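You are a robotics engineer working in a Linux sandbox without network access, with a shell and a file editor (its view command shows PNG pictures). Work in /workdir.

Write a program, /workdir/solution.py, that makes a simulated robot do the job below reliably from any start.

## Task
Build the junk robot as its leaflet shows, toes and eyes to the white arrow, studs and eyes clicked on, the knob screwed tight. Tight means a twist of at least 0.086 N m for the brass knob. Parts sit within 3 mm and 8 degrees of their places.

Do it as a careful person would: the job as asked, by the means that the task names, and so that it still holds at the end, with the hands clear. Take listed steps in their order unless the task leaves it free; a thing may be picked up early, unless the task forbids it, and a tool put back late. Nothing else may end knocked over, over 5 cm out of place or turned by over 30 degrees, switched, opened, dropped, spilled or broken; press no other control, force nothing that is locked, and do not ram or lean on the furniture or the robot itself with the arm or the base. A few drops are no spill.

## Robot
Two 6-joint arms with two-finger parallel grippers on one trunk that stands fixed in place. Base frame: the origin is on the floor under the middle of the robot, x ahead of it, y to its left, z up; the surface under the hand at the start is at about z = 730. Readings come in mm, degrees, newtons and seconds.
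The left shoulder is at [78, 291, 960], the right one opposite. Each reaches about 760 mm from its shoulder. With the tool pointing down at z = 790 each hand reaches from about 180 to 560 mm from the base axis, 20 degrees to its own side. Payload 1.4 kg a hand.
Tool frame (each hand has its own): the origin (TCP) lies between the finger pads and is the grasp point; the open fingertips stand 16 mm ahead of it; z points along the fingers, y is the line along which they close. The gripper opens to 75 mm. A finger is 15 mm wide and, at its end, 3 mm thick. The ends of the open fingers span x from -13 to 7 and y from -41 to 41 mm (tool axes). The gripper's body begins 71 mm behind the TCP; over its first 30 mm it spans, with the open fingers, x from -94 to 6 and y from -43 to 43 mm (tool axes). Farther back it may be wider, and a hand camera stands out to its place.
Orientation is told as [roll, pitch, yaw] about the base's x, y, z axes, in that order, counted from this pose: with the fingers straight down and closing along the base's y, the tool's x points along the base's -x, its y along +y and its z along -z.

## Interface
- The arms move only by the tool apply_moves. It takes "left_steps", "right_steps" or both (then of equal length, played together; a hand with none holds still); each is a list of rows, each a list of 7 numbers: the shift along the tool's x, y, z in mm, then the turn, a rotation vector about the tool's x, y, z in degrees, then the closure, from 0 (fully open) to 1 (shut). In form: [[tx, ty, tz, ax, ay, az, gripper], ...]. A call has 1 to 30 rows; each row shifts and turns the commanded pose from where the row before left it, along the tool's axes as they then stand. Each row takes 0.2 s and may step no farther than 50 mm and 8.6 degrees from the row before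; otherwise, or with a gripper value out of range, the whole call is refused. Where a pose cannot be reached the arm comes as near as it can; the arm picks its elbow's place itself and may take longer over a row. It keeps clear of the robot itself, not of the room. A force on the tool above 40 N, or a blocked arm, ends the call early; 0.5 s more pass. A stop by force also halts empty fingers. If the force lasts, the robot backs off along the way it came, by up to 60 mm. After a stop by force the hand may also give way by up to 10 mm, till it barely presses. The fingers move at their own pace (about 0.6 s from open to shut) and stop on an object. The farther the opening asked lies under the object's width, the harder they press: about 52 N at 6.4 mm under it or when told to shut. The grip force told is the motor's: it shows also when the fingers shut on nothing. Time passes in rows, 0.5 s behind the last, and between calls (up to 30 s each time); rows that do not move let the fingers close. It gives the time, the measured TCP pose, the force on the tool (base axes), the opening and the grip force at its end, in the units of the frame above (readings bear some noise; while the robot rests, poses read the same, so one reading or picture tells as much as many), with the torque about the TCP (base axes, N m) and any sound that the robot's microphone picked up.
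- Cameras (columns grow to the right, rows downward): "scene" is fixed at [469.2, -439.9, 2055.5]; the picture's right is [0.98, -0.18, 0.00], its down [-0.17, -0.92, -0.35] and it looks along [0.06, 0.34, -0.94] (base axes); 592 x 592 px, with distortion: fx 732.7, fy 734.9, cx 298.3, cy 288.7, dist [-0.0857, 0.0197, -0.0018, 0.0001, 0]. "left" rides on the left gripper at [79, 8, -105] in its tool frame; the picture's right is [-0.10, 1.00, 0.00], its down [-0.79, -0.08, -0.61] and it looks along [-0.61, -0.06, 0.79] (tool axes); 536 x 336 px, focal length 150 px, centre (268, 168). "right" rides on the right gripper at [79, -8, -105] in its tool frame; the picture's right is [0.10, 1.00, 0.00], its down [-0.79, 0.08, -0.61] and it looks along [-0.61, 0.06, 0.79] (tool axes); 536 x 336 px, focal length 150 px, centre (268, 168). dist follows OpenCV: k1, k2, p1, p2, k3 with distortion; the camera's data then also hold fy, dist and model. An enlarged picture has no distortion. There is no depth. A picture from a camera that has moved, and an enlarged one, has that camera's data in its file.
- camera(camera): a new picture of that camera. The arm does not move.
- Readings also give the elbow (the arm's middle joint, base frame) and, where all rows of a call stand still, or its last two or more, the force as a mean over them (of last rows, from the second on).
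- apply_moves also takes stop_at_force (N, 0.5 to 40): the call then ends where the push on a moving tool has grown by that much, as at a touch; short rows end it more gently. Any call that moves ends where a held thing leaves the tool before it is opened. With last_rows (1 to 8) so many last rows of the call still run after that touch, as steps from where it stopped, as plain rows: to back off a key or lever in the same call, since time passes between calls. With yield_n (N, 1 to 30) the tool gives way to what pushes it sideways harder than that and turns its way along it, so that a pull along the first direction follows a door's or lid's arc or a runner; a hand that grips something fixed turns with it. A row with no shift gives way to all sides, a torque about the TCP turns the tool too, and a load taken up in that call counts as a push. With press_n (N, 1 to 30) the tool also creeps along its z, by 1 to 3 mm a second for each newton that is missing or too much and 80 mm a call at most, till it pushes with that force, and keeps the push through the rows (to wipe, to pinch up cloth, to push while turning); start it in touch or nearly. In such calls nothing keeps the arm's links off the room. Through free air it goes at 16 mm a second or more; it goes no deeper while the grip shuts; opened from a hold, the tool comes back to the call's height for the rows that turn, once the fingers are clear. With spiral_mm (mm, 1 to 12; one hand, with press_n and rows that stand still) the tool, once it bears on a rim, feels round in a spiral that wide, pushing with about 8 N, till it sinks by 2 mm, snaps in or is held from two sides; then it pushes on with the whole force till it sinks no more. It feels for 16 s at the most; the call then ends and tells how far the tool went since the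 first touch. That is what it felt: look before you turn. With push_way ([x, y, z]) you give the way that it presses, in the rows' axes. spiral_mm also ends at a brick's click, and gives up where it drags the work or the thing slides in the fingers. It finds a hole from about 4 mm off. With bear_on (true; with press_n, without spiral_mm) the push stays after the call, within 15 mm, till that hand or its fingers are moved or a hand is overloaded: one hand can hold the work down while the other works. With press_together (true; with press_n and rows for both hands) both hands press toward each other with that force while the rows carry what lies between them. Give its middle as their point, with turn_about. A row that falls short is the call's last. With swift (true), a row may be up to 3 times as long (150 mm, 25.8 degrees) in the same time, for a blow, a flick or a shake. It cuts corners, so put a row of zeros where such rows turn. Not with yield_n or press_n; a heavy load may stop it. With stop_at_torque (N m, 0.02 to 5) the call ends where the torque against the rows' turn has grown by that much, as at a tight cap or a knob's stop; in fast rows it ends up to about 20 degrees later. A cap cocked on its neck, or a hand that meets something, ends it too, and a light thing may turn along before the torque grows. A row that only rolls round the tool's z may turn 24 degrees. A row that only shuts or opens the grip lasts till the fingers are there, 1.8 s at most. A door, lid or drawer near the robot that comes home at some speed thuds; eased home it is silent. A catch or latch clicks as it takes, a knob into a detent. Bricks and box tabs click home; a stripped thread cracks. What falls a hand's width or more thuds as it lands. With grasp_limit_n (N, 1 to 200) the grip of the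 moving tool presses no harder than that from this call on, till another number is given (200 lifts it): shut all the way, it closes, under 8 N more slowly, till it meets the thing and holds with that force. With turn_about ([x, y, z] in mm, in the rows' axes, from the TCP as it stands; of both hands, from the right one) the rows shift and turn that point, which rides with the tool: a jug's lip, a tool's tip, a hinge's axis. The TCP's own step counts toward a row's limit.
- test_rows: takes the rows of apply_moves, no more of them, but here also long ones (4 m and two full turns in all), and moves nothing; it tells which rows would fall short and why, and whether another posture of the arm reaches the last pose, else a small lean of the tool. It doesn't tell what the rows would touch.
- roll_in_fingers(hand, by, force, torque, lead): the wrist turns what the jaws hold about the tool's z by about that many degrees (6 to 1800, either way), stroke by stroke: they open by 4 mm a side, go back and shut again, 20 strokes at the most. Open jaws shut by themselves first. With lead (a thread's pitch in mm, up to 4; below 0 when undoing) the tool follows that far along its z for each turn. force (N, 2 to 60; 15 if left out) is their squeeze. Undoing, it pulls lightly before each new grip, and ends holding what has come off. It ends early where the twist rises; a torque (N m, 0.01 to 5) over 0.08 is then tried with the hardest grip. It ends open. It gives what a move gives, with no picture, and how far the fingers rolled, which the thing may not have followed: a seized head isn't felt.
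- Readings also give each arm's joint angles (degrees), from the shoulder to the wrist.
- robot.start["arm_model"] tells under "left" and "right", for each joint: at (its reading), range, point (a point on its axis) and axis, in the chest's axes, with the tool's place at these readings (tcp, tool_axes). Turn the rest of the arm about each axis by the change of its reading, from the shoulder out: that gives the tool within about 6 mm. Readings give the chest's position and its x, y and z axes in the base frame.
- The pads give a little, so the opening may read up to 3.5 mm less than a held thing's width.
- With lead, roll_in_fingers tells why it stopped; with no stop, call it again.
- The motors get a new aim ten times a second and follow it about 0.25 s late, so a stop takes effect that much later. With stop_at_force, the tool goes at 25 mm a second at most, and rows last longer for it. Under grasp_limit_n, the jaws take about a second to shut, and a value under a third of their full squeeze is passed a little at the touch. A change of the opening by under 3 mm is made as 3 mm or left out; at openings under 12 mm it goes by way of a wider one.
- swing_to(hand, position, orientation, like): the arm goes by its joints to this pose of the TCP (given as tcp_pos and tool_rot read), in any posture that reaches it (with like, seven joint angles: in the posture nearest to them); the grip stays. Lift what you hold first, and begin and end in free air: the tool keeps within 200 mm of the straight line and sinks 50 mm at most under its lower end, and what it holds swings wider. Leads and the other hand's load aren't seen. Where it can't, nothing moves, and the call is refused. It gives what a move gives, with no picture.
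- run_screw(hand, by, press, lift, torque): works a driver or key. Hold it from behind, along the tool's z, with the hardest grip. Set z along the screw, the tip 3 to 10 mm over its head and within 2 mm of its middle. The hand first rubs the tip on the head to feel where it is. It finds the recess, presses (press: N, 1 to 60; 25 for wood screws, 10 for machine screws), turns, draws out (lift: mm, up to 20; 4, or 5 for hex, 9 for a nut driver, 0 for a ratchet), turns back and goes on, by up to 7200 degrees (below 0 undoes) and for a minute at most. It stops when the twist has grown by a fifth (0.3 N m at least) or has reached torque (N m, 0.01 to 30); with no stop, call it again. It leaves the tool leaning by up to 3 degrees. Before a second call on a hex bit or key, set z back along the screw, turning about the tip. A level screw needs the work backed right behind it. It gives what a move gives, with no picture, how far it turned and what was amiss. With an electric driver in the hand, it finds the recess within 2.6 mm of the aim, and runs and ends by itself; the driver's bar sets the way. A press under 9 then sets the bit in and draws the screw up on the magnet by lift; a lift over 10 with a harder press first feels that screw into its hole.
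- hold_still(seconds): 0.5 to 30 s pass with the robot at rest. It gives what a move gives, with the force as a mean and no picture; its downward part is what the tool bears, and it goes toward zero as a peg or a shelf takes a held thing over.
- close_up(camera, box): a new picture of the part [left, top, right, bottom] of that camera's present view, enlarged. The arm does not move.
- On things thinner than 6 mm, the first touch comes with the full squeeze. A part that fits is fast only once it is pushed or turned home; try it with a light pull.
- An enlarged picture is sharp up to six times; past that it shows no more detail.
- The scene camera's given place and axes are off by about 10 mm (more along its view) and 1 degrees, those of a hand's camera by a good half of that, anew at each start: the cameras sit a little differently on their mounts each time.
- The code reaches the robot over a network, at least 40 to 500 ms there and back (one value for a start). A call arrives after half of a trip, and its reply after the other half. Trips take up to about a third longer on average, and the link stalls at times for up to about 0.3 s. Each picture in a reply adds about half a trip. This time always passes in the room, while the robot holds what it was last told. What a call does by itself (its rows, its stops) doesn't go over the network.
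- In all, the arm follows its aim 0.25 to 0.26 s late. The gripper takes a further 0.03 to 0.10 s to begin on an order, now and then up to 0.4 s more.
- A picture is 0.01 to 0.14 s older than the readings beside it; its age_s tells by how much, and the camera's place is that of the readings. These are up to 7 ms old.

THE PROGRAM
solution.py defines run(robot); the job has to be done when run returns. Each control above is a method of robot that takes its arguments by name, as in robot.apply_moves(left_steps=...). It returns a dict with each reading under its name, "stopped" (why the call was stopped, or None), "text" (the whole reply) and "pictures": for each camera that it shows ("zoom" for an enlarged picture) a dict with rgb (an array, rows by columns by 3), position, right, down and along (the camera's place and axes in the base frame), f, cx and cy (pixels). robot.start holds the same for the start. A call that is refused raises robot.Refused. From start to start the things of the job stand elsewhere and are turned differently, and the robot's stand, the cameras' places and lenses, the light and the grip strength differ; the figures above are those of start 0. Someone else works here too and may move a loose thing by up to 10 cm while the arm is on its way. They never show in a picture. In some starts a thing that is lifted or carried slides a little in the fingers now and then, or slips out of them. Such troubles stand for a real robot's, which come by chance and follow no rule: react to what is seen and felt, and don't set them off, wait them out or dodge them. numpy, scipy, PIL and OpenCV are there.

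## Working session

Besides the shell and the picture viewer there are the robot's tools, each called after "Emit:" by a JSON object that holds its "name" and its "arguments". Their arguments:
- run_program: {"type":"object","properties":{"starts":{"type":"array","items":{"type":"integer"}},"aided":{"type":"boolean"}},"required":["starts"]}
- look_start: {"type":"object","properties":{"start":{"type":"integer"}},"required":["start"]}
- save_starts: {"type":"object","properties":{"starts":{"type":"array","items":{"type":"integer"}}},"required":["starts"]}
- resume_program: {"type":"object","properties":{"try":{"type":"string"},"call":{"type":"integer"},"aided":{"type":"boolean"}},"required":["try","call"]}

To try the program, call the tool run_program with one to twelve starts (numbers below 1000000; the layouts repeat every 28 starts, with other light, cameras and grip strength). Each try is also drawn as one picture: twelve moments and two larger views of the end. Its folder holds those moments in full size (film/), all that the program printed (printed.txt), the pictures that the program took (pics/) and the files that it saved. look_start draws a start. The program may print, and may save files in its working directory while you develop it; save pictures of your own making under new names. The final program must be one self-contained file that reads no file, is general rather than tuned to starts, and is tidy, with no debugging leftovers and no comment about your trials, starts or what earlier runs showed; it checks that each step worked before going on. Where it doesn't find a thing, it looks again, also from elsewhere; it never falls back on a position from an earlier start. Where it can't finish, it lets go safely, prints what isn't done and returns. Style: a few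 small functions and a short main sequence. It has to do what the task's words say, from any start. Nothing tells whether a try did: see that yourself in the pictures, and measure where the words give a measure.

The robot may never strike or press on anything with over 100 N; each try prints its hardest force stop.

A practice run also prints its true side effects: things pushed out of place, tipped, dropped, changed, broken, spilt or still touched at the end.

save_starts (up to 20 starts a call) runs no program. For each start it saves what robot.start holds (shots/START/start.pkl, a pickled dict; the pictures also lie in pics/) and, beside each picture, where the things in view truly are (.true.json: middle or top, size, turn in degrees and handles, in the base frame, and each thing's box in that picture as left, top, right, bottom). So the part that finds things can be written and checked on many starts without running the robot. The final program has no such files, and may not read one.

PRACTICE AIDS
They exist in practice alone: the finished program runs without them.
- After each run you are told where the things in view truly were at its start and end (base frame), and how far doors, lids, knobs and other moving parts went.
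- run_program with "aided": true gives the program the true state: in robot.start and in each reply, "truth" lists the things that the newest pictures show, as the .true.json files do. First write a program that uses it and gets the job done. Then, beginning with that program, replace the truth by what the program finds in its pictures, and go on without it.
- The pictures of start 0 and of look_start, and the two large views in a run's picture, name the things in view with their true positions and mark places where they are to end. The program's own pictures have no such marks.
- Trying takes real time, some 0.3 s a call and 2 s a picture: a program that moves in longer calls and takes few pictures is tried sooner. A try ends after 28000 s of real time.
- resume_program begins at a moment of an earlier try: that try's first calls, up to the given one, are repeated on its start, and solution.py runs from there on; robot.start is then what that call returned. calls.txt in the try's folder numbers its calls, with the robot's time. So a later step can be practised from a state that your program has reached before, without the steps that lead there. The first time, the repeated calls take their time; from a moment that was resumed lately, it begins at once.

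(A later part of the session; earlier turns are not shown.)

```bash
cd /workdir/dev; cat src/1_geo.py src/2_shape.py src/3_parts.py
```

```text
"""Build the junk robot. Lengths are in mm, angles in radians, poses are 4 x 4 matrices."""
from contextlib import suppress
from copy import copy
from functools import cache

import cv2
import numpy as np
from scipy.linalg import block_diag
from scipy.spatial import ConvexHull
from scipy.spatial.transform import Rotation

DEG = np.pi / 180
X, Y, Z = EYE = np.eye(3)
DOWN = np.diag([-1.0, 1.0, -1.0])
RANDOM = np.random.default_rng(0)


class Trouble(Exception):
    """A step did not work out."""


class Blocked(Trouble):
    """An arm cannot go where it should."""


# ---------------------------------------------------------------- geometry

def norm(v):
    return np.sqrt(np.square(v).sum(-1))


def unit(v):
    return v / (norm(v)[..., None] + 1e-12)


def rot(v):
    return cv2.Rodrigues(np.asarray(v, float))[0]


def rotvec(R):
    return Rotation.from_matrix(R).as_rotvec()


def pose(R=EYE, p=(0, 0, 0)):
    T = np.eye(4)
    T[:3, :3], T[:3, 3] = R, p
    return T


def shift(p):
    return pose(EYE, p)


def inv(T):
    return pose(T[:3, :3].T, -T[:3, 3] @ T[:3, :3])


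def rigid(T):
    """T without the rounding errors that products heap up."""
    R = T[:3, :3]
    return pose(1.5 * R - 0.5 * R @ R.T @ R, T[:3, 3])


def apply(T, points):
    return np.asarray(points) @ T[:3, :3].T + T[:3, 3]


def about(centre, turn):
    """The motion that turns by a rotation vector about a point."""
    R = rot(turn)
    return pose(R, centre - R @ centre)


def twisted(T, x):
    """T shifted by x[:3] and turned about its own origin by x[3:]."""
    return pose(rot(x[3:]) @ T[:3, :3], T[:3, 3] + x[:3])


def twist(A, B):
    """The x for which twisted(A, x) is B."""
    return np.r_[B[:3, 3] - A[:3, 3], rotvec(B[:3, :3] @ A[:3, :3].T)]


def arccos(c):
    return np.arccos(np.minimum(np.maximum(c, -1), 1))


def angle(a, b):
    return arccos((unit(a) * unit(b)).sum(-1))


def heading(v):
    return np.arctan2(v[1], v[0])


def wrap(a):
    return (a + np.pi) % (2 * np.pi) - np.pi
# ---------------------------------------------------------------- shapes

def lathe(*profile, at=(0, 0, 0), along=Z, sides=None):
    """Corners of a round piece with the profile (radius, height), ..."""
    sides = sides or 4 * int(2 * np.sqrt(round(max(r for r, h in profile))) + 1)
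    t = np.arange(sides) * 2 * np.pi / sides
    ring = np.c_[np.cos(t), np.sin(t), 0 * t] @ rot(np.cross(Z, along) * np.pi / 2).T
    return np.vstack([r * ring + h * along for r, h in profile]) + at


def box(x, y, z, bevel=0.0):
    """Corners of a box with the given spans."""
    corners = np.array([[a, b, c] for a in x for b in y for c in z], float)
    inward = np.sign(corners.mean(0) - corners) * bevel
    return np.vstack([corners + inward * (1 - keep) for keep in EYE]) if bevel else corners


class Piece:
    """A convex solid of one colour."""

    def __init__(self, colour, corners):
        self.colour, self.hull = colour, ConvexHull(corners)
        self.corners = self.hull.points
        self.planes = np.unique(self.hull.equations.round(5), axis=0)
        self.centre = (self.corners.max(0) + self.corners.min(0)) / 2
        self.half, self.radius = np.ptp(self.corners, axis=0) / 2, norm(self.corners - self.centre).max()

    def distance(self, points):
        return (points @ self.planes[:, :3].T + self.planes[:, 3]).max(1)

    def edges(self, step):
        """Rows of point, tangent and the normals of the two faces that meet there."""
        hull, normal = self.hull, self.hull.equations[:, :3]
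        f, k = np.nonzero(hull.neighbors > np.arange(len(normal))[:, None])
        g = hull.neighbors[f, k]
        a, b = (self.corners[hull.simplices[f, (k + i) % 3]] for i in (1, 2))
        count = np.ceil(norm(b - a) / step).astype(int) * ((normal[f] * normal[g]).sum(1) < 1 - 1e-6)
        e = np.repeat(np.arange(len(f)), count)
        t = (np.arange(len(e)) - (np.cumsum(count) - count)[e] + 0.5) / count[e]
        return np.c_[a[e] + (b - a)[e] * t[:, None], unit(b - a)[e], normal[f[e]], normal[g[e]]]

    def skin(self, step):
        """Rows of point and normal, spread over the surface."""
        faces = self.corners[self.hull.simplices]
        area = norm(np.cross(faces[:, 1] - faces[:, 0], faces[:, 2] - faces[:, 0])) / 2
        f = RANDOM.choice(len(area), int(area.sum() / step ** 2) + 1, p=area / area.sum())
        share = RANDOM.dirichlet([1, 1, 1], len(f))
        return np.c_[(faces[f] * share[..., None]).sum(1), self.hull.equations[f, :3]]


class Shape:
    """A union of convex pieces, with samples of its edges and its surface."""

    def __init__(self, *pieces, step=1.0, crease=0.5, berth=0.0):
        self.pieces, self.crease, self.berth = [Piece(*p) for p in pieces], crease, berth
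        self.colours = np.array([COLOURS[p.colour] for p in self.pieces])
        self.edges = self.outside([p.edges(step)[:0 if p.colour == "coil" else None] for p in self.pieces])
        self.skin = self.outside([p.skin(1.5 * step) for p in self.pieces])
        self.corners = np.vstack([p.corners for p in self.pieces])
        self.centre = (self.corners.max(0) + self.corners.min(0)) / 2
        self.radius = norm(self.corners - self.centre).max()
        points = np.vstack([self.edges[:, :3], self.skin[:, :3]])
        self.cloud = points[np.unique(points // (4 * step), axis=0, return_index=True)[1]]

    def outside(self, samples):
        rows = np.vstack([np.c_[s, np.full(len(s), k)] for k, s in enumerate(samples)])
        for piece in self.pieces:
            rows = rows[piece.distance(rows[:, :3]) > -0.02]
        return RANDOM.permutation(rows)

    def hides(self, eye, rays, lengths):
        """Which of the rays from the eye meet the shape before their end."""
        hidden = np.zeros(len(rays), bool)
        for piece in self.pieces:
            i = np.flatnonzero(passes(eye, rays, lengths, piece.centre, piece.radius) & ~hidden)
            if len(i):
                slope = rays[i] @ piece.planes[:, :3].T + 1e-12
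                t = -(piece.planes[:, :3] @ eye + piece.planes[:, 3] + 0.04) / slope
                enter, out = np.where(slope < 0, t, -1e9).max(1), np.where(slope > 0, t, 1e9).min(1)
                hidden[i] = (enter < out) & (enter < lengths[i]) & (enter > 0)
        return hidden


def passes(eye, rays, lengths, centre, radius):
    t = rays @ (centre - eye)
    return ((centre - eye) @ (centre - eye) - t * t < radius ** 2) & (t - radius < lengths) & (t + radius > 0)


class Body:
    """A shape (or a camera) at a pose, which is None while unknown. It moves along with its carrier."""

    def __init__(self, shape, T, berth=0.0):
        self.shape, self.local, self.carrier = shape, T, None
        self.berth = berth + (shape.berth if shape else 0)

    @property
    def T(self):
        return self.carrier.T @ self.local if self.carrier else self.local

    @T.setter
    def T(self, T):
        self.local = rigid(inv(self.carrier.T) @ T) if self.carrier else T

    @property
    def centre(self):
        return apply(self.T, self.shape.centre)

    def attach(self, carrier):
        T, self.carrier = self.T, carrier
        self.T = T

    def rides(self, other):
        return self is other or bool(self.carrier) and self.carrier.rides(other)


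def clearances(movers, obstacles, enough):
    """The distance of each mover from each obstacle, less their berths; never more than enough."""
    centres = np.array([b.centre for b in obstacles])
    radii = np.array([b.shape.radius + b.berth for b in obstacles])
    gaps = np.full((len(movers), len(obstacles)), float(enough))
    for a, row in zip(movers, gaps):
        for n in np.flatnonzero(norm(centres - a.centre) - radii < a.shape.radius + a.berth + enough):
            small, large = sorted((a, obstacles[n]), key=lambda b: b.shape.radius)
            points, berth = apply(inv(large.T) @ small.T, small.shape.cloud), small.berth + large.berth
            for piece in large.shape.pieces:
                near = points[(abs(points - piece.centre) < piece.half + row[n] + berth).all(1)]
                if len(near):
                    row[n] = min(row[n], piece.distance(near).min() - berth)
    return gaps


def clearance(movers, obstacles, enough=15.0):
    return clearances(movers, obstacles, enough).min()


# Red over green and blue over green (as logarithms, the board being neutral), their slack, least and most brightness.
COLOURS = {"teal": (-0.45, -0.03, 0.07, -1.4, -0.1), "steel": (0.02, -0.04, 0.06, -1.2, 0.8),
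           "brass": (0.2, -0.62, 0.06, -1.3, 0.7), "copper": (0.5, -0.45, 0.06, -1.3, 0.6),
           "blue": (-0.36, 0.38, 0.1, -1.4, 0.3), "iron": (0.08, -0.055, 0.035, -1.4, -0.4),
           "white": (0.035, -0.065, 0.025, -0.6, 0.8), "cream": (0.05, -0.13, 0.025, -0.9, 0.7),
           "wood": (0.18, -0.27, 0.04, -1.0, 0.5), "red": (0.82, -0.04, 0.08, -1.5, 0.2),
           "dark": (0, 0, 9, -9, -0.6), "finger": (0.02, -0.04, 0.1, -9, -0.3), "any": (0, 0, 9, -9, 9),
           "label": (0.09, -0.19, 0.07, -1.2, 0.7), "coil": (0, 0, 9, -9, 9)}
VAGUE = ["any", "coil"]


class Kind(Shape):
    """A sort of part. Its origin is the mouth of its hole, its z runs up the hole, its front is -y.

    rests: the ways in which it can lie; grips: where the fingers can take it, as (point, width, bearings, tilt);
    plain: it has no front; marks: the small pieces that alone tell its front from its back;
    swing: by how many degrees it may be turned on its peg when it is let go.
    """

    def __init__(self, name, *pieces, marks=(), rests=(0, 90, 180), grips=(), plain=True, ends_alike=False, swing=0):
        super().__init__(*pieces, *marks)
        self.name, self.grips, self.plain, self.ends_alike = name, grips, plain, ends_alike
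        self.marks, self.swing = marks and Shape(*marks), 180 if plain else swing
        self.rests = [rot(np.multiply(r if np.ndim(r) else r * Y, DEG)) for r in rests]

    def tilt(self, T):
        """How far from upright a part of this kind is at a pose."""
        return arccos(abs(T[2, 2]) if self.ends_alike else T[2, 2])

    def flipped(self, T, axis):
        return T @ about(self.pieces[0].centre, axis * np.pi)


def bore(radius, height):
    return "dark", lathe((radius, -0.1), (radius, height + 0.1), sides=16)


def pin(colour, radius, start, end, **where):
    return colour, lathe((radius, start), (radius, end - 1.5), (radius - 1, end), sides=12, **where)


def cog(colour, radius, hole):
    tooth = np.array([[x, s * w, z] for x, w in ((radius - 3.3, 1.9), (radius, 1.05)) for s in (1, -1) for z in (0, 2.95)])
    return [(colour, lathe((8, 1), (8, 11.2), (7.2, 12))), (colour, lathe((radius - 2.8, 0), (radius - 2.8, 3))),
            bore(hole, 12), *[(colour, tooth @ rot(Z * k * np.pi / 7)) for k in range(14)]]


ALL_ROUND = None
STAND = Kind("iron stand", ("iron", lathe((62, 0), (62, 7.7), (54.8, 15.9))),
             *[pin("steel", 3, 15, 98.2, at=(x, 0, 0)) for x in (-19, 19)],
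             marks=[("white", [[x, y, z] for x, y in ((-7.1, -40), (7.1, -40), (0, -50.2)) for z in (15.9, 16.1)])],
             rests=[0], grips=[((x, 0, 141), 45.8, [90]) for x in (0, -20, 20)], plain=False)
SHOE = Kind("copper shoe", ("copper", lathe((11.6, 0), (12, 0.4), (12, 11.2), (11.1, 12.1))),
            ("copper", np.vstack([box((-11.5, 11.5), (-15, -7), (0, 10), 1.4)] + [
                lathe((8.5, 0), (10.5, 2), (10.5, 8.5), (9.1, 10), at=(x, -22.9, 0)) for x in (-1.8, 1.8)])),
            bore(3.3, 12.1), rests=(0, 90, -90, 180), plain=False,
            grips=[((0, -12, 6), 24, [0]), ((0, 0, 6), 24, [0]), ((0, -10.7, 5.5), 45.4, [80, 90, 100])])
REEL = Kind("red reel", ("red", lathe((12.35, 1), (12.35, 31))), ("wood", lathe((12.95, 0), (12.95, 2.5))),
            ("wood", lathe((12.95, 29.5), (12.95, 32))), bore(3.3, 32),
            rests=(0, 90), grips=[((0, 0, 20), 26, ALL_ROUND)], ends_alike=True)
CHINA = Kind("china bead", ("cream", lathe((8.05, 0), (10.55, 2), (10.95, 5), (10.95, 9), (10.55, 12), (8.05, 14))),
             ("any", bore(3.3, 14)[1]), rests=(0, 90), grips=[((0, 0, 7), 22, ALL_ROUND)], ends_alike=True)
TIN = Kind("tea tin", ("teal", box((-36.9, 36.9), (-22, 22), (0, 61))),
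           ("steel", box((-37.9, 37.9), (-22.9, 22.9), (60.1, 69.9), 1)), pin("steel", 3, 68, 164.4),
           *[pin("brass", 2.5, 35, 57, at=(0, 0, 49), along=s * X) for s in (1, -1)],
           *[pin("brass", 2.5, 68, 77, at=(x, 0, 0)) for x in (-29, 29)],
           ("label", box((-33.7, 33.7), (-22.1, 22.1), (1.8, 22.6))),
           marks=[pin("brass", 2.5, 20, 37, at=(0, 0, 42), along=-Y)],
           rests=(0, 90 * X, -75 * X), grips=[((0, 0, 110), 6, ALL_ROUND)], plain=False)
STUD = Kind("shoulder stud", ("brass", lathe((7.45, 0), (7.45, 7.9), (6.5, 9.9), (3.8, 11.5), (0.5, 12))), bore(2.8, 5),
            grips=[((0, 0, 5), 15, ALL_ROUND)])
COG = Kind("red cog", *cog("red", 16, 2.8), rests=(0, 135, 180),
           grips=[((0, 0, 9), 16, ALL_ROUND), ((0, 0, 1), 32, ALL_ROUND)])
LIMB = Kind("spring arm", ("brass", lathe((7.9, 0), (8.7, 0.8), (8.7, 11.2), (7.9, 12))),
            ("coil", lathe((3, 7), (3, 56), at=(0, 0, 6), along=-Y)), bore(2.8, 12),
            ("brass", box((-8.7, 8.7), (-64.4, -55.4), (0.1, 11.9), 0.8)),
            *[("brass", box((s * 8.7, s * 4.3), (-75.7, -63.4), (2.2, 9.8), 0.6)) for s in (1, -1)],
            rests=(0, 90), plain=False, ends_alike=True, swing=90,
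            grips=[((0, 0, 6), 17.4, [0, -20, 20, -40, 40]), ((0, -62, 6), 17.4, [0]), ((0, -30, 6), 6, [0]),
                   *[((0, -34, 6), 6, [0], tilt) for tilt in (60, 90, 120)]])
COLLAR = Kind("collar cog", *cog("brass", 16.95, 3.3), rests=(0, 135, 180),
              grips=[((0, 0, 9), 16, ALL_ROUND), ((0, 0, 1), 34, ALL_ROUND)])
HEAD = Kind("spice tin", ("cream", box((-25, 25), (-18, 18), (0, 36), 0.4)), ("any", bore(3.3, 36)[1]),
            marks=[pin("brass", 2.5, 17, 25, at=(x, 0, 23), along=-Y) for x in (-12.5, 12.5)]
            + [("dark", box((x - 1, x + 1), (-18.1, -17), (3.6, 9.6))) for x in range(-10, 11, 4)],
            rests=(0, 90, -90, 180, -90 * X), plain=False,
            grips=[((0, 0, 24), 50, [0]), ((0, 0, 36), 36, [90]), ((0, 0, 28), 61, [-36, 36])])
EYEBALL = Kind("eye", ("white", lathe((9.5, 0), (9.5, 9), (8.5, 10))),
               ("dark", lathe((4.9, 9), (4.9, 10.1), (4.5, 10.8))), bore(2.8, 5), grips=[((0, 0, 5), 19, ALL_ROUND)])
DOME = Kind("bell dome", ("copper", lathe((21.95, 0), (21.95, 9.9), (18.75, 16.3), (12.95, 20.6), (5, 22))), bore(3.3, 22),
            grips=[((0, 0, 6), 44, ALL_ROUND)])
BLUE = Kind("blue bead", ("blue", lathe((7.05, 0), (8.7, 1.6), (9.45, 4.5), (9.45, 9.5), (8.7, 12.4), (7.05, 14))),
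            bore(3.3, 14), rests=(0, 90), grips=[((0, 0, 7), 19, ALL_ROUND)], ends_alike=True)
KNOB = Kind("brass knob", ("brass", lathe((8, 4.5), (12.7, 8.3), (12.7, 16.2), (11.4, 19), (5, 21.3), (0.5, 22))),
            ("brass", lathe((6.95, 0), (6.95, 7))), bore(3.3, 5),
            rests=(0, 55, 90, 165), grips=[((0, 0, 12.5), 25.5, ALL_ROUND)])

FINGER = Shape(("finger", [[6, 0, 16], [-7, 0, 16], [5, 2.8, 16], [-6, 1.5, 16],
                           [6, 1.8, -60], [-74.3, 1.8, -60], [5, 16.3, -60], [-73.3, 3.3, -60]]),
               ("finger", [[5, 3, -2], [-15, 1.5, -2], [5.3, 3.7, -2], [4.8, 28, -60], [5, 3, -60], [-70, 3, -60]]),
               ("finger", [[x, y, z] for x, z, thick in ((-45, -27, 3), (-95, -60, 8), (-95, -70, 8), (-20, -62, 26),
                                                         (5, -70, 28), (0, -27, 5)) for y in (2, thick)]),
               crease=-1)
HAND = Shape(("finger", box((-95, 7), (-44, 44), (-101, -63))),
             ("finger", box((-76, -12), (-32, 32), (-200, -100), 8)), step=3, berth=5)
LENS = Shape(("finger", box((-12, 12), (-12, 12), (-16, 0))), step=1, berth=9)
STALK = Shape(("finger", box((-15, 65), (-10, 10), (-122, -104))), step=2, berth=5)
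WRIST = Shape(("finger", box((-32, 106), (-40, 40), (-35, 85), 12)), step=3, berth=8)
FOREARM = Shape(("finger", box((-35, 280), (-40, 40), (-10, 95), 15)), step=4, berth=8)
UPPER_ARM = Shape(("finger", box((-35, 35), (-42, 42), (-35, 300), 15)), step=4, berth=8)
BOARD_LEVEL = 742
BOARD = Shape(("any", box((-250, 250), (-165, 165), (-12, 0))), step=4)
TABLE = Shape(("any", box((-900, 900), (-900, 900), (-90, -12))), step=50)
WALL = Shape(("any", box((420, 900), (-900, 900), (-12, 900))), step=50, berth=5)
EASEL = Shape(("any", [[x, y, z] for x in (-235, 235) for y, z in ((0, 0), (200, 0), (76, 300))]), step=20, berth=5)
TOWER = Shape(("any", lathe((60, 0), (60, 160), (15, 245))), step=4)
TRUNK = Shape(("finger", box((-200, 135), (-400, 400), (780, 900))),
              ("finger", box((-200, 40), (-120, 120), (900, 1050))), ("finger", box((-120, 20), (-60, 60), (1050, 1500))), step=20, berth=31)
```

```bash
cd /workdir/dev; cat src/4_vision.py; cat src/8_find.py | head -150
```

```text
# ---------------------------------------------------------------- fitting shapes to pictures

def spread(shift_mm, turn_deg):
    return np.r_[np.broadcast_to(shift_mm, 3), np.broadcast_to(turn_deg, 3) * DEG]


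def spread_in(T, shift_mm, turn_deg):
    """The covariance of a spread that is given along the axes of T."""
    axes = block_diag(T[:3, :3], T[:3, :3]) * spread(shift_mm, turn_deg)
    return axes @ axes.T


def flat(shift_mm, turn_deg):
    return spread([shift_mm, shift_mm, 0.001], [0.001, 0.001, turn_deg])


class View:
    """An enlarged picture and the camera that took it."""

    def __init__(self, picture, camera):
        self.rgb, self.f, self.camera = picture["rgb"], picture["f"], camera
        self.middle = np.array([picture["cx"], picture["cy"]]) - 0.5
        self.size = np.array(self.rgb.shape[1::-1])
        self.smooth = cv2.GaussianBlur(self.rgb.astype(np.float32), (0, 0), 0.7)

    def pixels(self, points):
        c = apply(inv(self.camera.T), points)
        return c[..., :2] / np.maximum(c[..., 2:], 1) * self.f + self.middle

    def colours(self, pixels):
        return cv2.remap(self.smooth, pixels.astype(np.float32), None, cv2.INTER_LINEAR,
                         borderMode=cv2.BORDER_REPLICATE) * self.camera.gain

    def inside(self, pixels, margin=3):
        return ((pixels > margin) & (pixels < self.size - 1 - margin)).all(-1)

    def covers(self, body):
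        depth = apply(inv(self.camera.T), body.centre)[2] - body.shape.radius
        return depth < 10 or self.inside(self.pixels(body.centre), -1.5 * self.f * body.shape.radius / depth)


def tints(rgb):
    red, green, blue = np.moveaxis(np.log(rgb + 12), -1, 0)
    return red - green, blue - green, (red + green + blue) / 3 - np.float32(np.log(140))


def likeness(tint, colour):
    """From 0 to 1, how well tints go with an entry of COLOURS; glare may have paled them."""
    (a, b, light), (red, blue, slack, least, most) = tint, colour
    depth = np.clip((a * red + b * blue) / (red ** 2 + blue ** 2 + 1e-9), 0.9 - 6 * np.minimum(slack, 0.06), 1.3)
    off = ((a - depth * red) ** 2 + (b - depth * blue) ** 2) / slack ** 2
    return np.exp(-0.5 * (off + ((light - np.clip(light, least, most)) / 0.15) ** 2))


def visible(eye, points, bodies):
    """Which points none of the bodies hide from the eye."""
    rays, lengths, seen = unit(points - eye), norm(points - eye), np.ones(len(points), bool)
    for body in bodies:
        i = np.flatnonzero(passes(eye, rays, lengths, body.centre, body.shape.radius) & seen)
        if len(i):
            seen[i] = ~body.shape.hides(apply(inv(body.T), eye), rays[i] @ body.T[:3, :3], lengths[i])
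    return seen


def outline(view, body, others, most=250):
    """Points on a body's visible outline and creases: place, pixel, outward direction, piece."""
    eye, rows, R = view.camera.T[:3, 3], body.shape.edges, body.T[:3, :3]
    back = unit(apply(inv(body.T), eye) - rows[:, :3])
    f, g = (back * rows[:, 6:9]).sum(1), (back * rows[:, 9:12]).sum(1)
    sharp = (rows[:, 6:9] * rows[:, 9:12]).sum(1) < body.shape.crease
    rows = rows[(f * g < 0) | ((f > 0.15) & (g > 0.15) & sharp)]
    points = apply(body.T, rows[:, :3])
    pixels = view.pixels(points)
    i = np.flatnonzero(view.inside(pixels))
    i = i[np.sort(np.unique(pixels[i] // 2 @ [1, 4096], return_index=True)[1])[:2 * most]]
    i = i[visible(eye, points[i], {body, *others})][:most]
    rows, points, pixels = rows[i], points[i], pixels[i]
    across = unit(view.pixels(points + 0.01 * rows[:, 3:6] @ R.T) - pixels)[:, ::-1] * [1, -1]
    out = view.pixels(points + 0.01 * (rows[:, 6:9] + rows[:, 9:12]) @ R.T) - pixels
    return points, pixels, across * np.sign((out * across).sum(1))[:, None], rows[:, -1].astype(int)


def contrast(a, b):
    """How much two colours differ; shading counts little."""
    d = a - b
    grey = d.mean(-1, keepdims=True)
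    return norm(2 * (d - grey) + 0.6 * grey)


def edges_near(view, pixels, across, expected, reach):
    """Edges of the picture across each outline point: which point, offset in pixels, strength."""
    line = pixels[:, None] + across[:, None] * np.arange(-reach - 2, reach + 3)[:, None]
    side = across[:, None, ::-1] * [1, -1]
    left, right = view.colours(line - side), view.colours(line + side)
    colour = (left + right) / 2
    slope = np.maximum(contrast(colour[:, 2:], colour[:, :-2]) - contrast(left, right)[:, 1:-1], 0)
    a, b, c = slope[:, :-2], slope[:, 1:-1], slope[:, 2:]
    level = b / (colour[:, 2:-2].mean(2) + 25)
    i, k = np.nonzero((b >= a) & (b > c) & (level > 0.02))
    offset = k - reach + (a - c)[i, k] / (2 * (a - 2 * b + c)[i, k])
    inner, outer = (likeness(tints(colour[i, k + n]), expected[i].T) if len(i) else 0 for n in (0, 4))
    vivid = norm(expected[i, :2]) > 0.25
    level = level[i, k] * (0.25 + 0.75 * inner) * (1 - 0.5 * outer * vivid)
    return i, offset, level / (level + 0.06) * (0.7 + 0.3 * inner)


def search(J, i, offset, strength, reach, covariance):
    """The change of poses, drawn from their spread, that lays most outline points on edges."""
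    table = np.zeros((len(J), 2 * reach + 3), np.float32)
    table[i, np.rint(offset).astype(int) + reach + 1] = strength ** 2
    some = RANDOM.permutation(len(J))[:200]
    tries = RANDOM.standard_normal((1000, J.shape[1])) @ np.linalg.cholesky(covariance).T
    for blur in np.maximum(reach / np.array([4, 6, 9, 13, 20]), 0.8):
        wide = cv2.GaussianBlur(cv2.dilate(table[some], np.ones((1, 2 * int(blur) + 1))), (0, 1), blur)
        wide[:, [0, -1]] = 0
        column = np.clip(np.rint(tries @ J[some].T).astype(int) + reach + 1, 0, 2 * reach + 2)
        best = tries[np.argsort(-wide[np.arange(len(some)), column].sum(1))[:50]]
        a, b, c = best[RANDOM.integers(0, 50, (3, 950))]
        tries = np.vstack([best, a + 0.4 * (b - c)])
    return best[0]


def fit(views, bodies, free, others=(), reaches=(12, 5, 3)):
    """Move the free bodies and cameras until the outlines of the bodies lie on the pictures' edges.

    free gives for each the spread of its shift and turn. Returns each body's share of matched outline.
    """
    covariance = block_diag(*[np.diag(np.square(s)) if np.ndim(s) == 1 else s for s in free.values()])
    prior, x = np.linalg.inv(covariance), np.zeros(len(covariance))
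    before = [(b.local @ inv(b.T), b.T) for b in free]
    for reach in reaches:
        found, total = [], 0
        for view in views:
            for n, body in enumerate(bodies):
                points, pixels, across, piece = outline(view, body, [*bodies, *others]) if view.covers(body) else [[]] * 4
                if len(points) < 4:
                    continue
                c = apply(inv(view.camera.T), points)
                g = np.c_[across, -(across * c[:, :2]).sum(1) / c[:, 2]] * view.f / c[:, 2:] @ view.camera.T[:3, :3].T
                J = np.hstack([np.c_[g, np.cross(points - b.T[:3, 3], g)] * (body.rides(b) - (b is view.camera))
                               for b in free])
                i, offset, strength = edges_near(view, pixels, across, body.shape.colours[piece], reach)
                found.append((J, np.full(len(J), n), i + total, offset, strength))
                total += len(J)
        if not found:
            return np.zeros(len(bodies))
        J, owner, i, offset, strength = map(np.concatenate, zip(*found))
        step = search(J, i, offset, strength, reach, covariance) if reach == reaches[0] > 6 else 0 * x
        for blur in np.geomspace(max(reach / 5, 1), max(reach / 12, 0.7), 6):
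            pull = strength ** 2 * np.exp(-0.5 * ((offset - (J @ step)[i]) / blur) ** 2)
            weight = np.bincount(i, pull, total)
            aim = np.bincount(i, pull * offset, total) / (weight + 1e-12)
            weight = weight / (weight + 0.15)
            A = J.T * weight / (2 * blur) ** 2
            step = np.linalg.solve(A @ J + prior, A @ aim - prior @ x)
        x += step
        for b, (to_carrier, T), change in zip(free, before, x.reshape(-1, 6)):
            b.local = rigid(to_carrier @ twisted(T, change))
    return np.bincount(owner, weight, len(bodies)) / (np.bincount(owner, minlength=len(bodies)) + 5)


def agreement(view, body, others):
    """The share of a body's outline that lies on a picture's edges; a half where too little of it shows."""
    count = len(outline(view, body, others)[0])
    return (fit([view], [body], {view.camera: spread(0.01, 0.001)}, others, (3,))[0] * (count + 5) + 10) / (count + 20)


def keep_best(bodies, attempt, variants, enough=np.inf):
    """Try variants of a fit, each from the bodies' present poses, until one scores enough. Returns the best score."""
    def put(poses):
        for body, local in zip(bodies, poses):
            body.local = local

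    start, results = [body.local for body in bodies], []
    for variant in variants:
        put(start)
        results.append((attempt(variant), [body.local for body in bodies]))
        if results[-1][0] > enough:
            break
    score, best = max(results, key=lambda r: r[0])
    put(best)
    return score


def surface(view, body, others, most=300):
    """Colours seen on a body's visible surface, and the piece of each."""
    eye, rows = view.camera.T[:3, 3], body.shape.skin
    rows = rows[(unit(apply(inv(body.T), eye) - rows[:, :3]) * rows[:, 3:6]).sum(1) > 0.25]
    rows = rows[view.inside(view.pixels(apply(body.T, rows[:, :3])))][:most]
    rows = rows[visible(eye, apply(body.T, rows[:, :3]), {body, *others})]
    if not len(rows):
        return np.zeros((0, 3)), np.zeros(0, int)
    return view.colours(view.pixels(apply(body.T, rows[None, :, :3])))[0], rows[:, -1].astype(int)


def colour_match(views, body, others):
    """From 0 to 1, how well the pictures show a body's colours where it is thought to be."""
    colours, piece = map(np.concatenate, zip(*[surface(view, body, others) for view in views]))
    names = np.array([p.colour for p in body.shape.pieces])[piece]
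    like = likeness(tints(colours), body.shape.colours[piece].T)
    groups = [like[names == name] for name in set(names) - set(VAGUE)]
    return sum(g.sum() / np.sqrt(len(g)) for g in groups) / (sum(np.sqrt(len(g)) for g in groups) + 0.5)
# ---------------------------------------------------------------- finding things

def ground(cell, points):
    """Height of the table, the board or the stand's foot under each point."""
    on_board = (abs(apply(inv(cell.board.T), points)[..., :2]) < BOARD.pieces[0].half[:2]).all(-1)
    on_stand = cell.stand.T is not None and norm((points - cell.stand.T[:3, 3])[..., :2]) < 56
    return cell.board.T[2, 3] - 12 * ~on_board + 16 * on_stand


def ray(view, pixels):
    u = (pixels - view.middle) / view.f
    return np.concatenate([u, np.ones_like(u[..., :1])], -1) @ view.camera.T[:3, :3].T


def settle(cell, body, eye):
    """Slide a body along the line of sight until it lies on what is under it."""
    sight = (body.centre - eye) / (body.centre - eye)[2]
    for _ in range(3):
        points = apply(body.T, np.vstack([body.shape.cloud, body.shape.corners]))
        body.T = shift(sight * (ground(cell, points) - points[:, 2]).max()) @ body.T


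def paint(view, bodies, canvas, values=None, corner=0, scale=1):
    """Draw the bodies' pieces on a canvas from far to near."""
    pieces = [(apply(b.T, p.corners), p.colour) for b in bodies for p in b.shape.pieces]
    depths = [apply(inv(view.camera.T), corners)[:, 2].min() for corners, _ in pieces]
    for n in np.argsort(depths)[::-1]:
        if depths[n] > 5:
            hull = cv2.convexHull(np.rint((view.pixels(pieces[n][0]) - corner) * scale * 8).astype(np.int32))
            cv2.fillConvexPoly(canvas, hull, values[pieces[n][1]] if values else 1, shift=3)
    return canvas


def ways_to_lie(cell, kind, place):
    """Orientations that a part may have at a place: resting on a face, or leaning over the board's edge."""
    out = abs(apply(inv(cell.board.T), place)[:2]) - BOARD.pieces[0].half[:2]
    outward = cell.board.T[:3, out.argmax()] * np.sign(apply(inv(cell.board.T), place)[out.argmax()])
    leans = [a for a in (11, 28, 45, 60) if abs(out.max()) < kind.radius * (1 + (kind is LIMB)) and a * kind.radius < 1150]
    for lean, rest in [(0, r) for r in kind.rests] + [(a, r) for a in leans for r in kind.rests if abs(r[2, 2]) > 0.99 or a < 15]:
        count = 1 if kind.plain and abs(rest[2, 2]) > 0.99 else int(np.clip(kind.radius * 1.3, 18, 60))
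        yield lean, [rot(np.cross(Z, outward) * lean * DEG) @ rot(Z * 2 * np.pi * n / count) @ rest for n in range(count)]


def best_guesses(cell, view, maps, kind, frame):
    """For each way to lie, the pose in which a kind of part covers the colours in a frame of the picture best."""
    eye, sight = view.camera.T[:3, 3], ray(view, frame[:2] + frame[2:] / 2)
    place = eye + sight * (cell.board.T[2, 3] + min(kind.centre[2], 30) - eye[2]) / sight[2]
    density = view.f / apply(inv(view.camera.T), place)[2]
    scale = min(1, (10 + 0.45 * kind.radius) / kind.radius / density)
    half = int(1.2 * kind.radius * density * scale) + 4
    reach = half + int(0.4 * half + (frame[2:].max() / 3 + 35 * density * (kind.radius > 40)) * scale)
    corner = view.pixels(place) - reach / scale
    names = sorted({p.colour for p in kind.pieces} - set(VAGUE))
    crops = [cv2.warpAffine(maps[n], np.c_[2 * np.eye(2), -corner] * scale, (2 * reach, 2 * reach)) for n in names]
    values, guesses = {n: k + 1 for k, n in enumerate(names + VAGUE)}, []
    for lean, turns in ways_to_lie(cell, kind, place):
        trials = []
        for R in turns:
            body = Body(kind, pose(R, place - R @ kind.centre))
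            stamp = paint(view, [body], np.zeros((2 * half, 2 * half), np.uint8), values,
                          view.pixels(place) - half / scale, scale)
            masks = [np.float32(stamp == values[n]) for n in names]
            masks = [m / np.sqrt(m.sum() + 9) / sum(np.sqrt(k.sum()) for k in masks) for m in masks]
            rim = np.float32((cv2.dilate(stamp, np.ones((5, 5))) > 0) & (stamp == 0))
            masks[names.index(kind.pieces[0].colour)] -= 0.8 * rim / rim.sum()
            match = sum(cv2.matchTemplate(c, np.float32(m), cv2.TM_CCORR) for c, m in zip(crops, masks))
            _, score, _, at = cv2.minMaxLoc(match)
            body.T = shift(eye + ray(view, corner + np.add(at, half) / scale) * view.f / density - place) @ body.T
            trials.append((score, lean, body))
        trials.sort(key=lambda t: -t[0])
        opposite = [t for t in trials if np.trace(t[2].T[:3, :3].T @ trials[0][2].T[:3, :3]) < 0]
        guesses += trials[:1] + opposite[:1]
    top = max(g[0] for g in guesses)
    return sorted([g for g in guesses if g[0] > max(0.3, top - 0.15)], key=lambda g: g[1] / 500 - g[0])[:6]


def colour_maps(cell, view, kinds, screens):
    """For each colour of these kinds, where the picture (at half size) shows it, apart from known things."""
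    sight = ray(view, np.dstack(np.meshgrid(*[np.arange(0, n, 8) for n in view.size])))
    eye = view.camera.T[:3, 3]
    below = apply(inv(cell.board.T), eye + sight * (cell.board.T[2, 3] - eye[2]) / np.minimum(sight[..., 2:], -0.01))
    grounds = [cell.board] + [cell.stand] * bool(cell.tin.carrier)
    whites = [cell.easel, Body(STAND.marks, cell.stand.T)] if cell.seats[0].part and TIN not in kinds else []
    known = paint(view, [b for b in screens if b not in grounds] + whites, np.zeros(view.size[::-1], np.uint8))
    free = cv2.dilate(known, np.ones((3, 3)))[::2, ::2] == 0
    table = (abs(below[..., :2]) < [420, 350 if whites or TIN in kinds else 230]).all(-1)
    free &= table.repeat(4, 0).repeat(4, 1)[:free.shape[0], :free.shape[1]]
    tint = tints(view.smooth[::2, ::2] * view.camera.gain)
    return {name: np.float32(likeness(tint, COLOURS[name]) * free) for name in {p.colour for k in kinds for p in k.pieces}}


def credit(views, body, screens, edge_score):
    """How believable a fitted pose is; most parts lie as they are meant to."""
    up = abs(body.T[2, 2]) if body.shape.ends_alike else body.T[2, 2]
    return edge_score * np.sqrt(colour_match(views, body, screens)) - 0.03 * (up < 0.999) - 0.03 * (up < 0.75)


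def marks_shown(views, body, screens):
    """How clearly the pictures show a body's marks where its pose has them, set off from the face that bears them."""
    marks, evidence = Body(body.shape.marks, body.T), 0
    for view in views:
        colours, piece = surface(view, marks, [body] + screens)
        red, blue, light = tint = np.array(tints(colours))
        face = np.median(view.colours(view.pixels(apply(body.T, [[[x, -18, 15] for x in range(-20, 21, 4)]]))), 1)
        if body.shape is STAND:
            evidence += 2 * (light + 0.1).clip(-0.4, 0.4).sum()
        elif body.shape is TIN:  # its peg mirrors the teal
            evidence += (likeness((-0.35 * blue, blue, light + 0.2), COLOURS["brass"]) - 0.35).sum()
        else:
            evidence += (likeness(tint, marks.shape.colours[piece].T) * (norm((tint - tints(face)).T) > 0.2) - 0.35).sum()
    return evidence


def pupil_shown(views, body, screens):
    """How clearly the pictures show an eye's pupil, which is wider than its hole, on the side where its pose has it."""
    evidence = 0
    for view in views:
        facing = unit(view.camera.T[:3, 3] - body.centre) @ body.T[:3, 2]
        rings = apply(body.T, [lathe((radius, 10.4 * (facing > 0)), sides=12) for radius in (3.9, 6.8)])
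        inner, outer = tints(view.colours(view.pixels(rings)))[2]
        evidence += 5 * facing * (outer - inner - 0.4).clip(-0.4, 0.4) @ visible(view.camera.T[:3, 3], rings[0], screens)
    return evidence


def heel_shown(views, body, screens):
    """How clearly the pictures show the step of a shoe's heel on its top, or none on its sole. From behind it hardly shows."""
    evidence = 0
    for view in views:
        eye = view.camera.T[:3, 3]
        _, behind, facing = unit(eye - body.T[:3, 3]) @ body.T[:3, :3]
        lines = apply(body.T, [[rot(Z * a * DEG) @ [0, -r, 11.8 * (facing > 0)] for r in np.arange(7, 17, 0.3)] for a in range(-20, 21, 5)])
        if abs(facing) > 0.3 and visible(eye, lines[::4, ::11].reshape(-1, 3), screens).all():
            light = tints(view.colours(view.pixels(lines)))[2]
            step = np.median(abs(2 * light[:, 4:-4] - light[:, :-8] - light[:, 8:]).max(1))
            evidence += np.sign(facing) * np.clip(50 * step - 10, -10 * (behind < 0), 10)
    return evidence


def turn_right_way(views, body, screens):
    """Give a body half a turn if its marks clearly show on another side. Returns whether they do."""
    kind, screens = body.shape, [b for b in screens if b is not body]
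    tests = {STAND: (marks_shown, Z), TIN: (marks_shown, Z), HEAD: (marks_shown, Z, X, Y), EYEBALL: (pupil_shown, X), SHOE: (heel_shown, Y)}
    if kind not in tests:
        return False
    shown, *axes = tests[kind]
    poses = [body.T] + [kind.flipped(body.T, axis) for axis in axes]
    scores = [shown(views, Body(kind, T), screens) + 5 * (T is poses[0]) for T in poses]
    log("  marks", np.array(scores))
    body.T = poses[np.argmax(scores)]
    return np.argmax(scores) > 0
```

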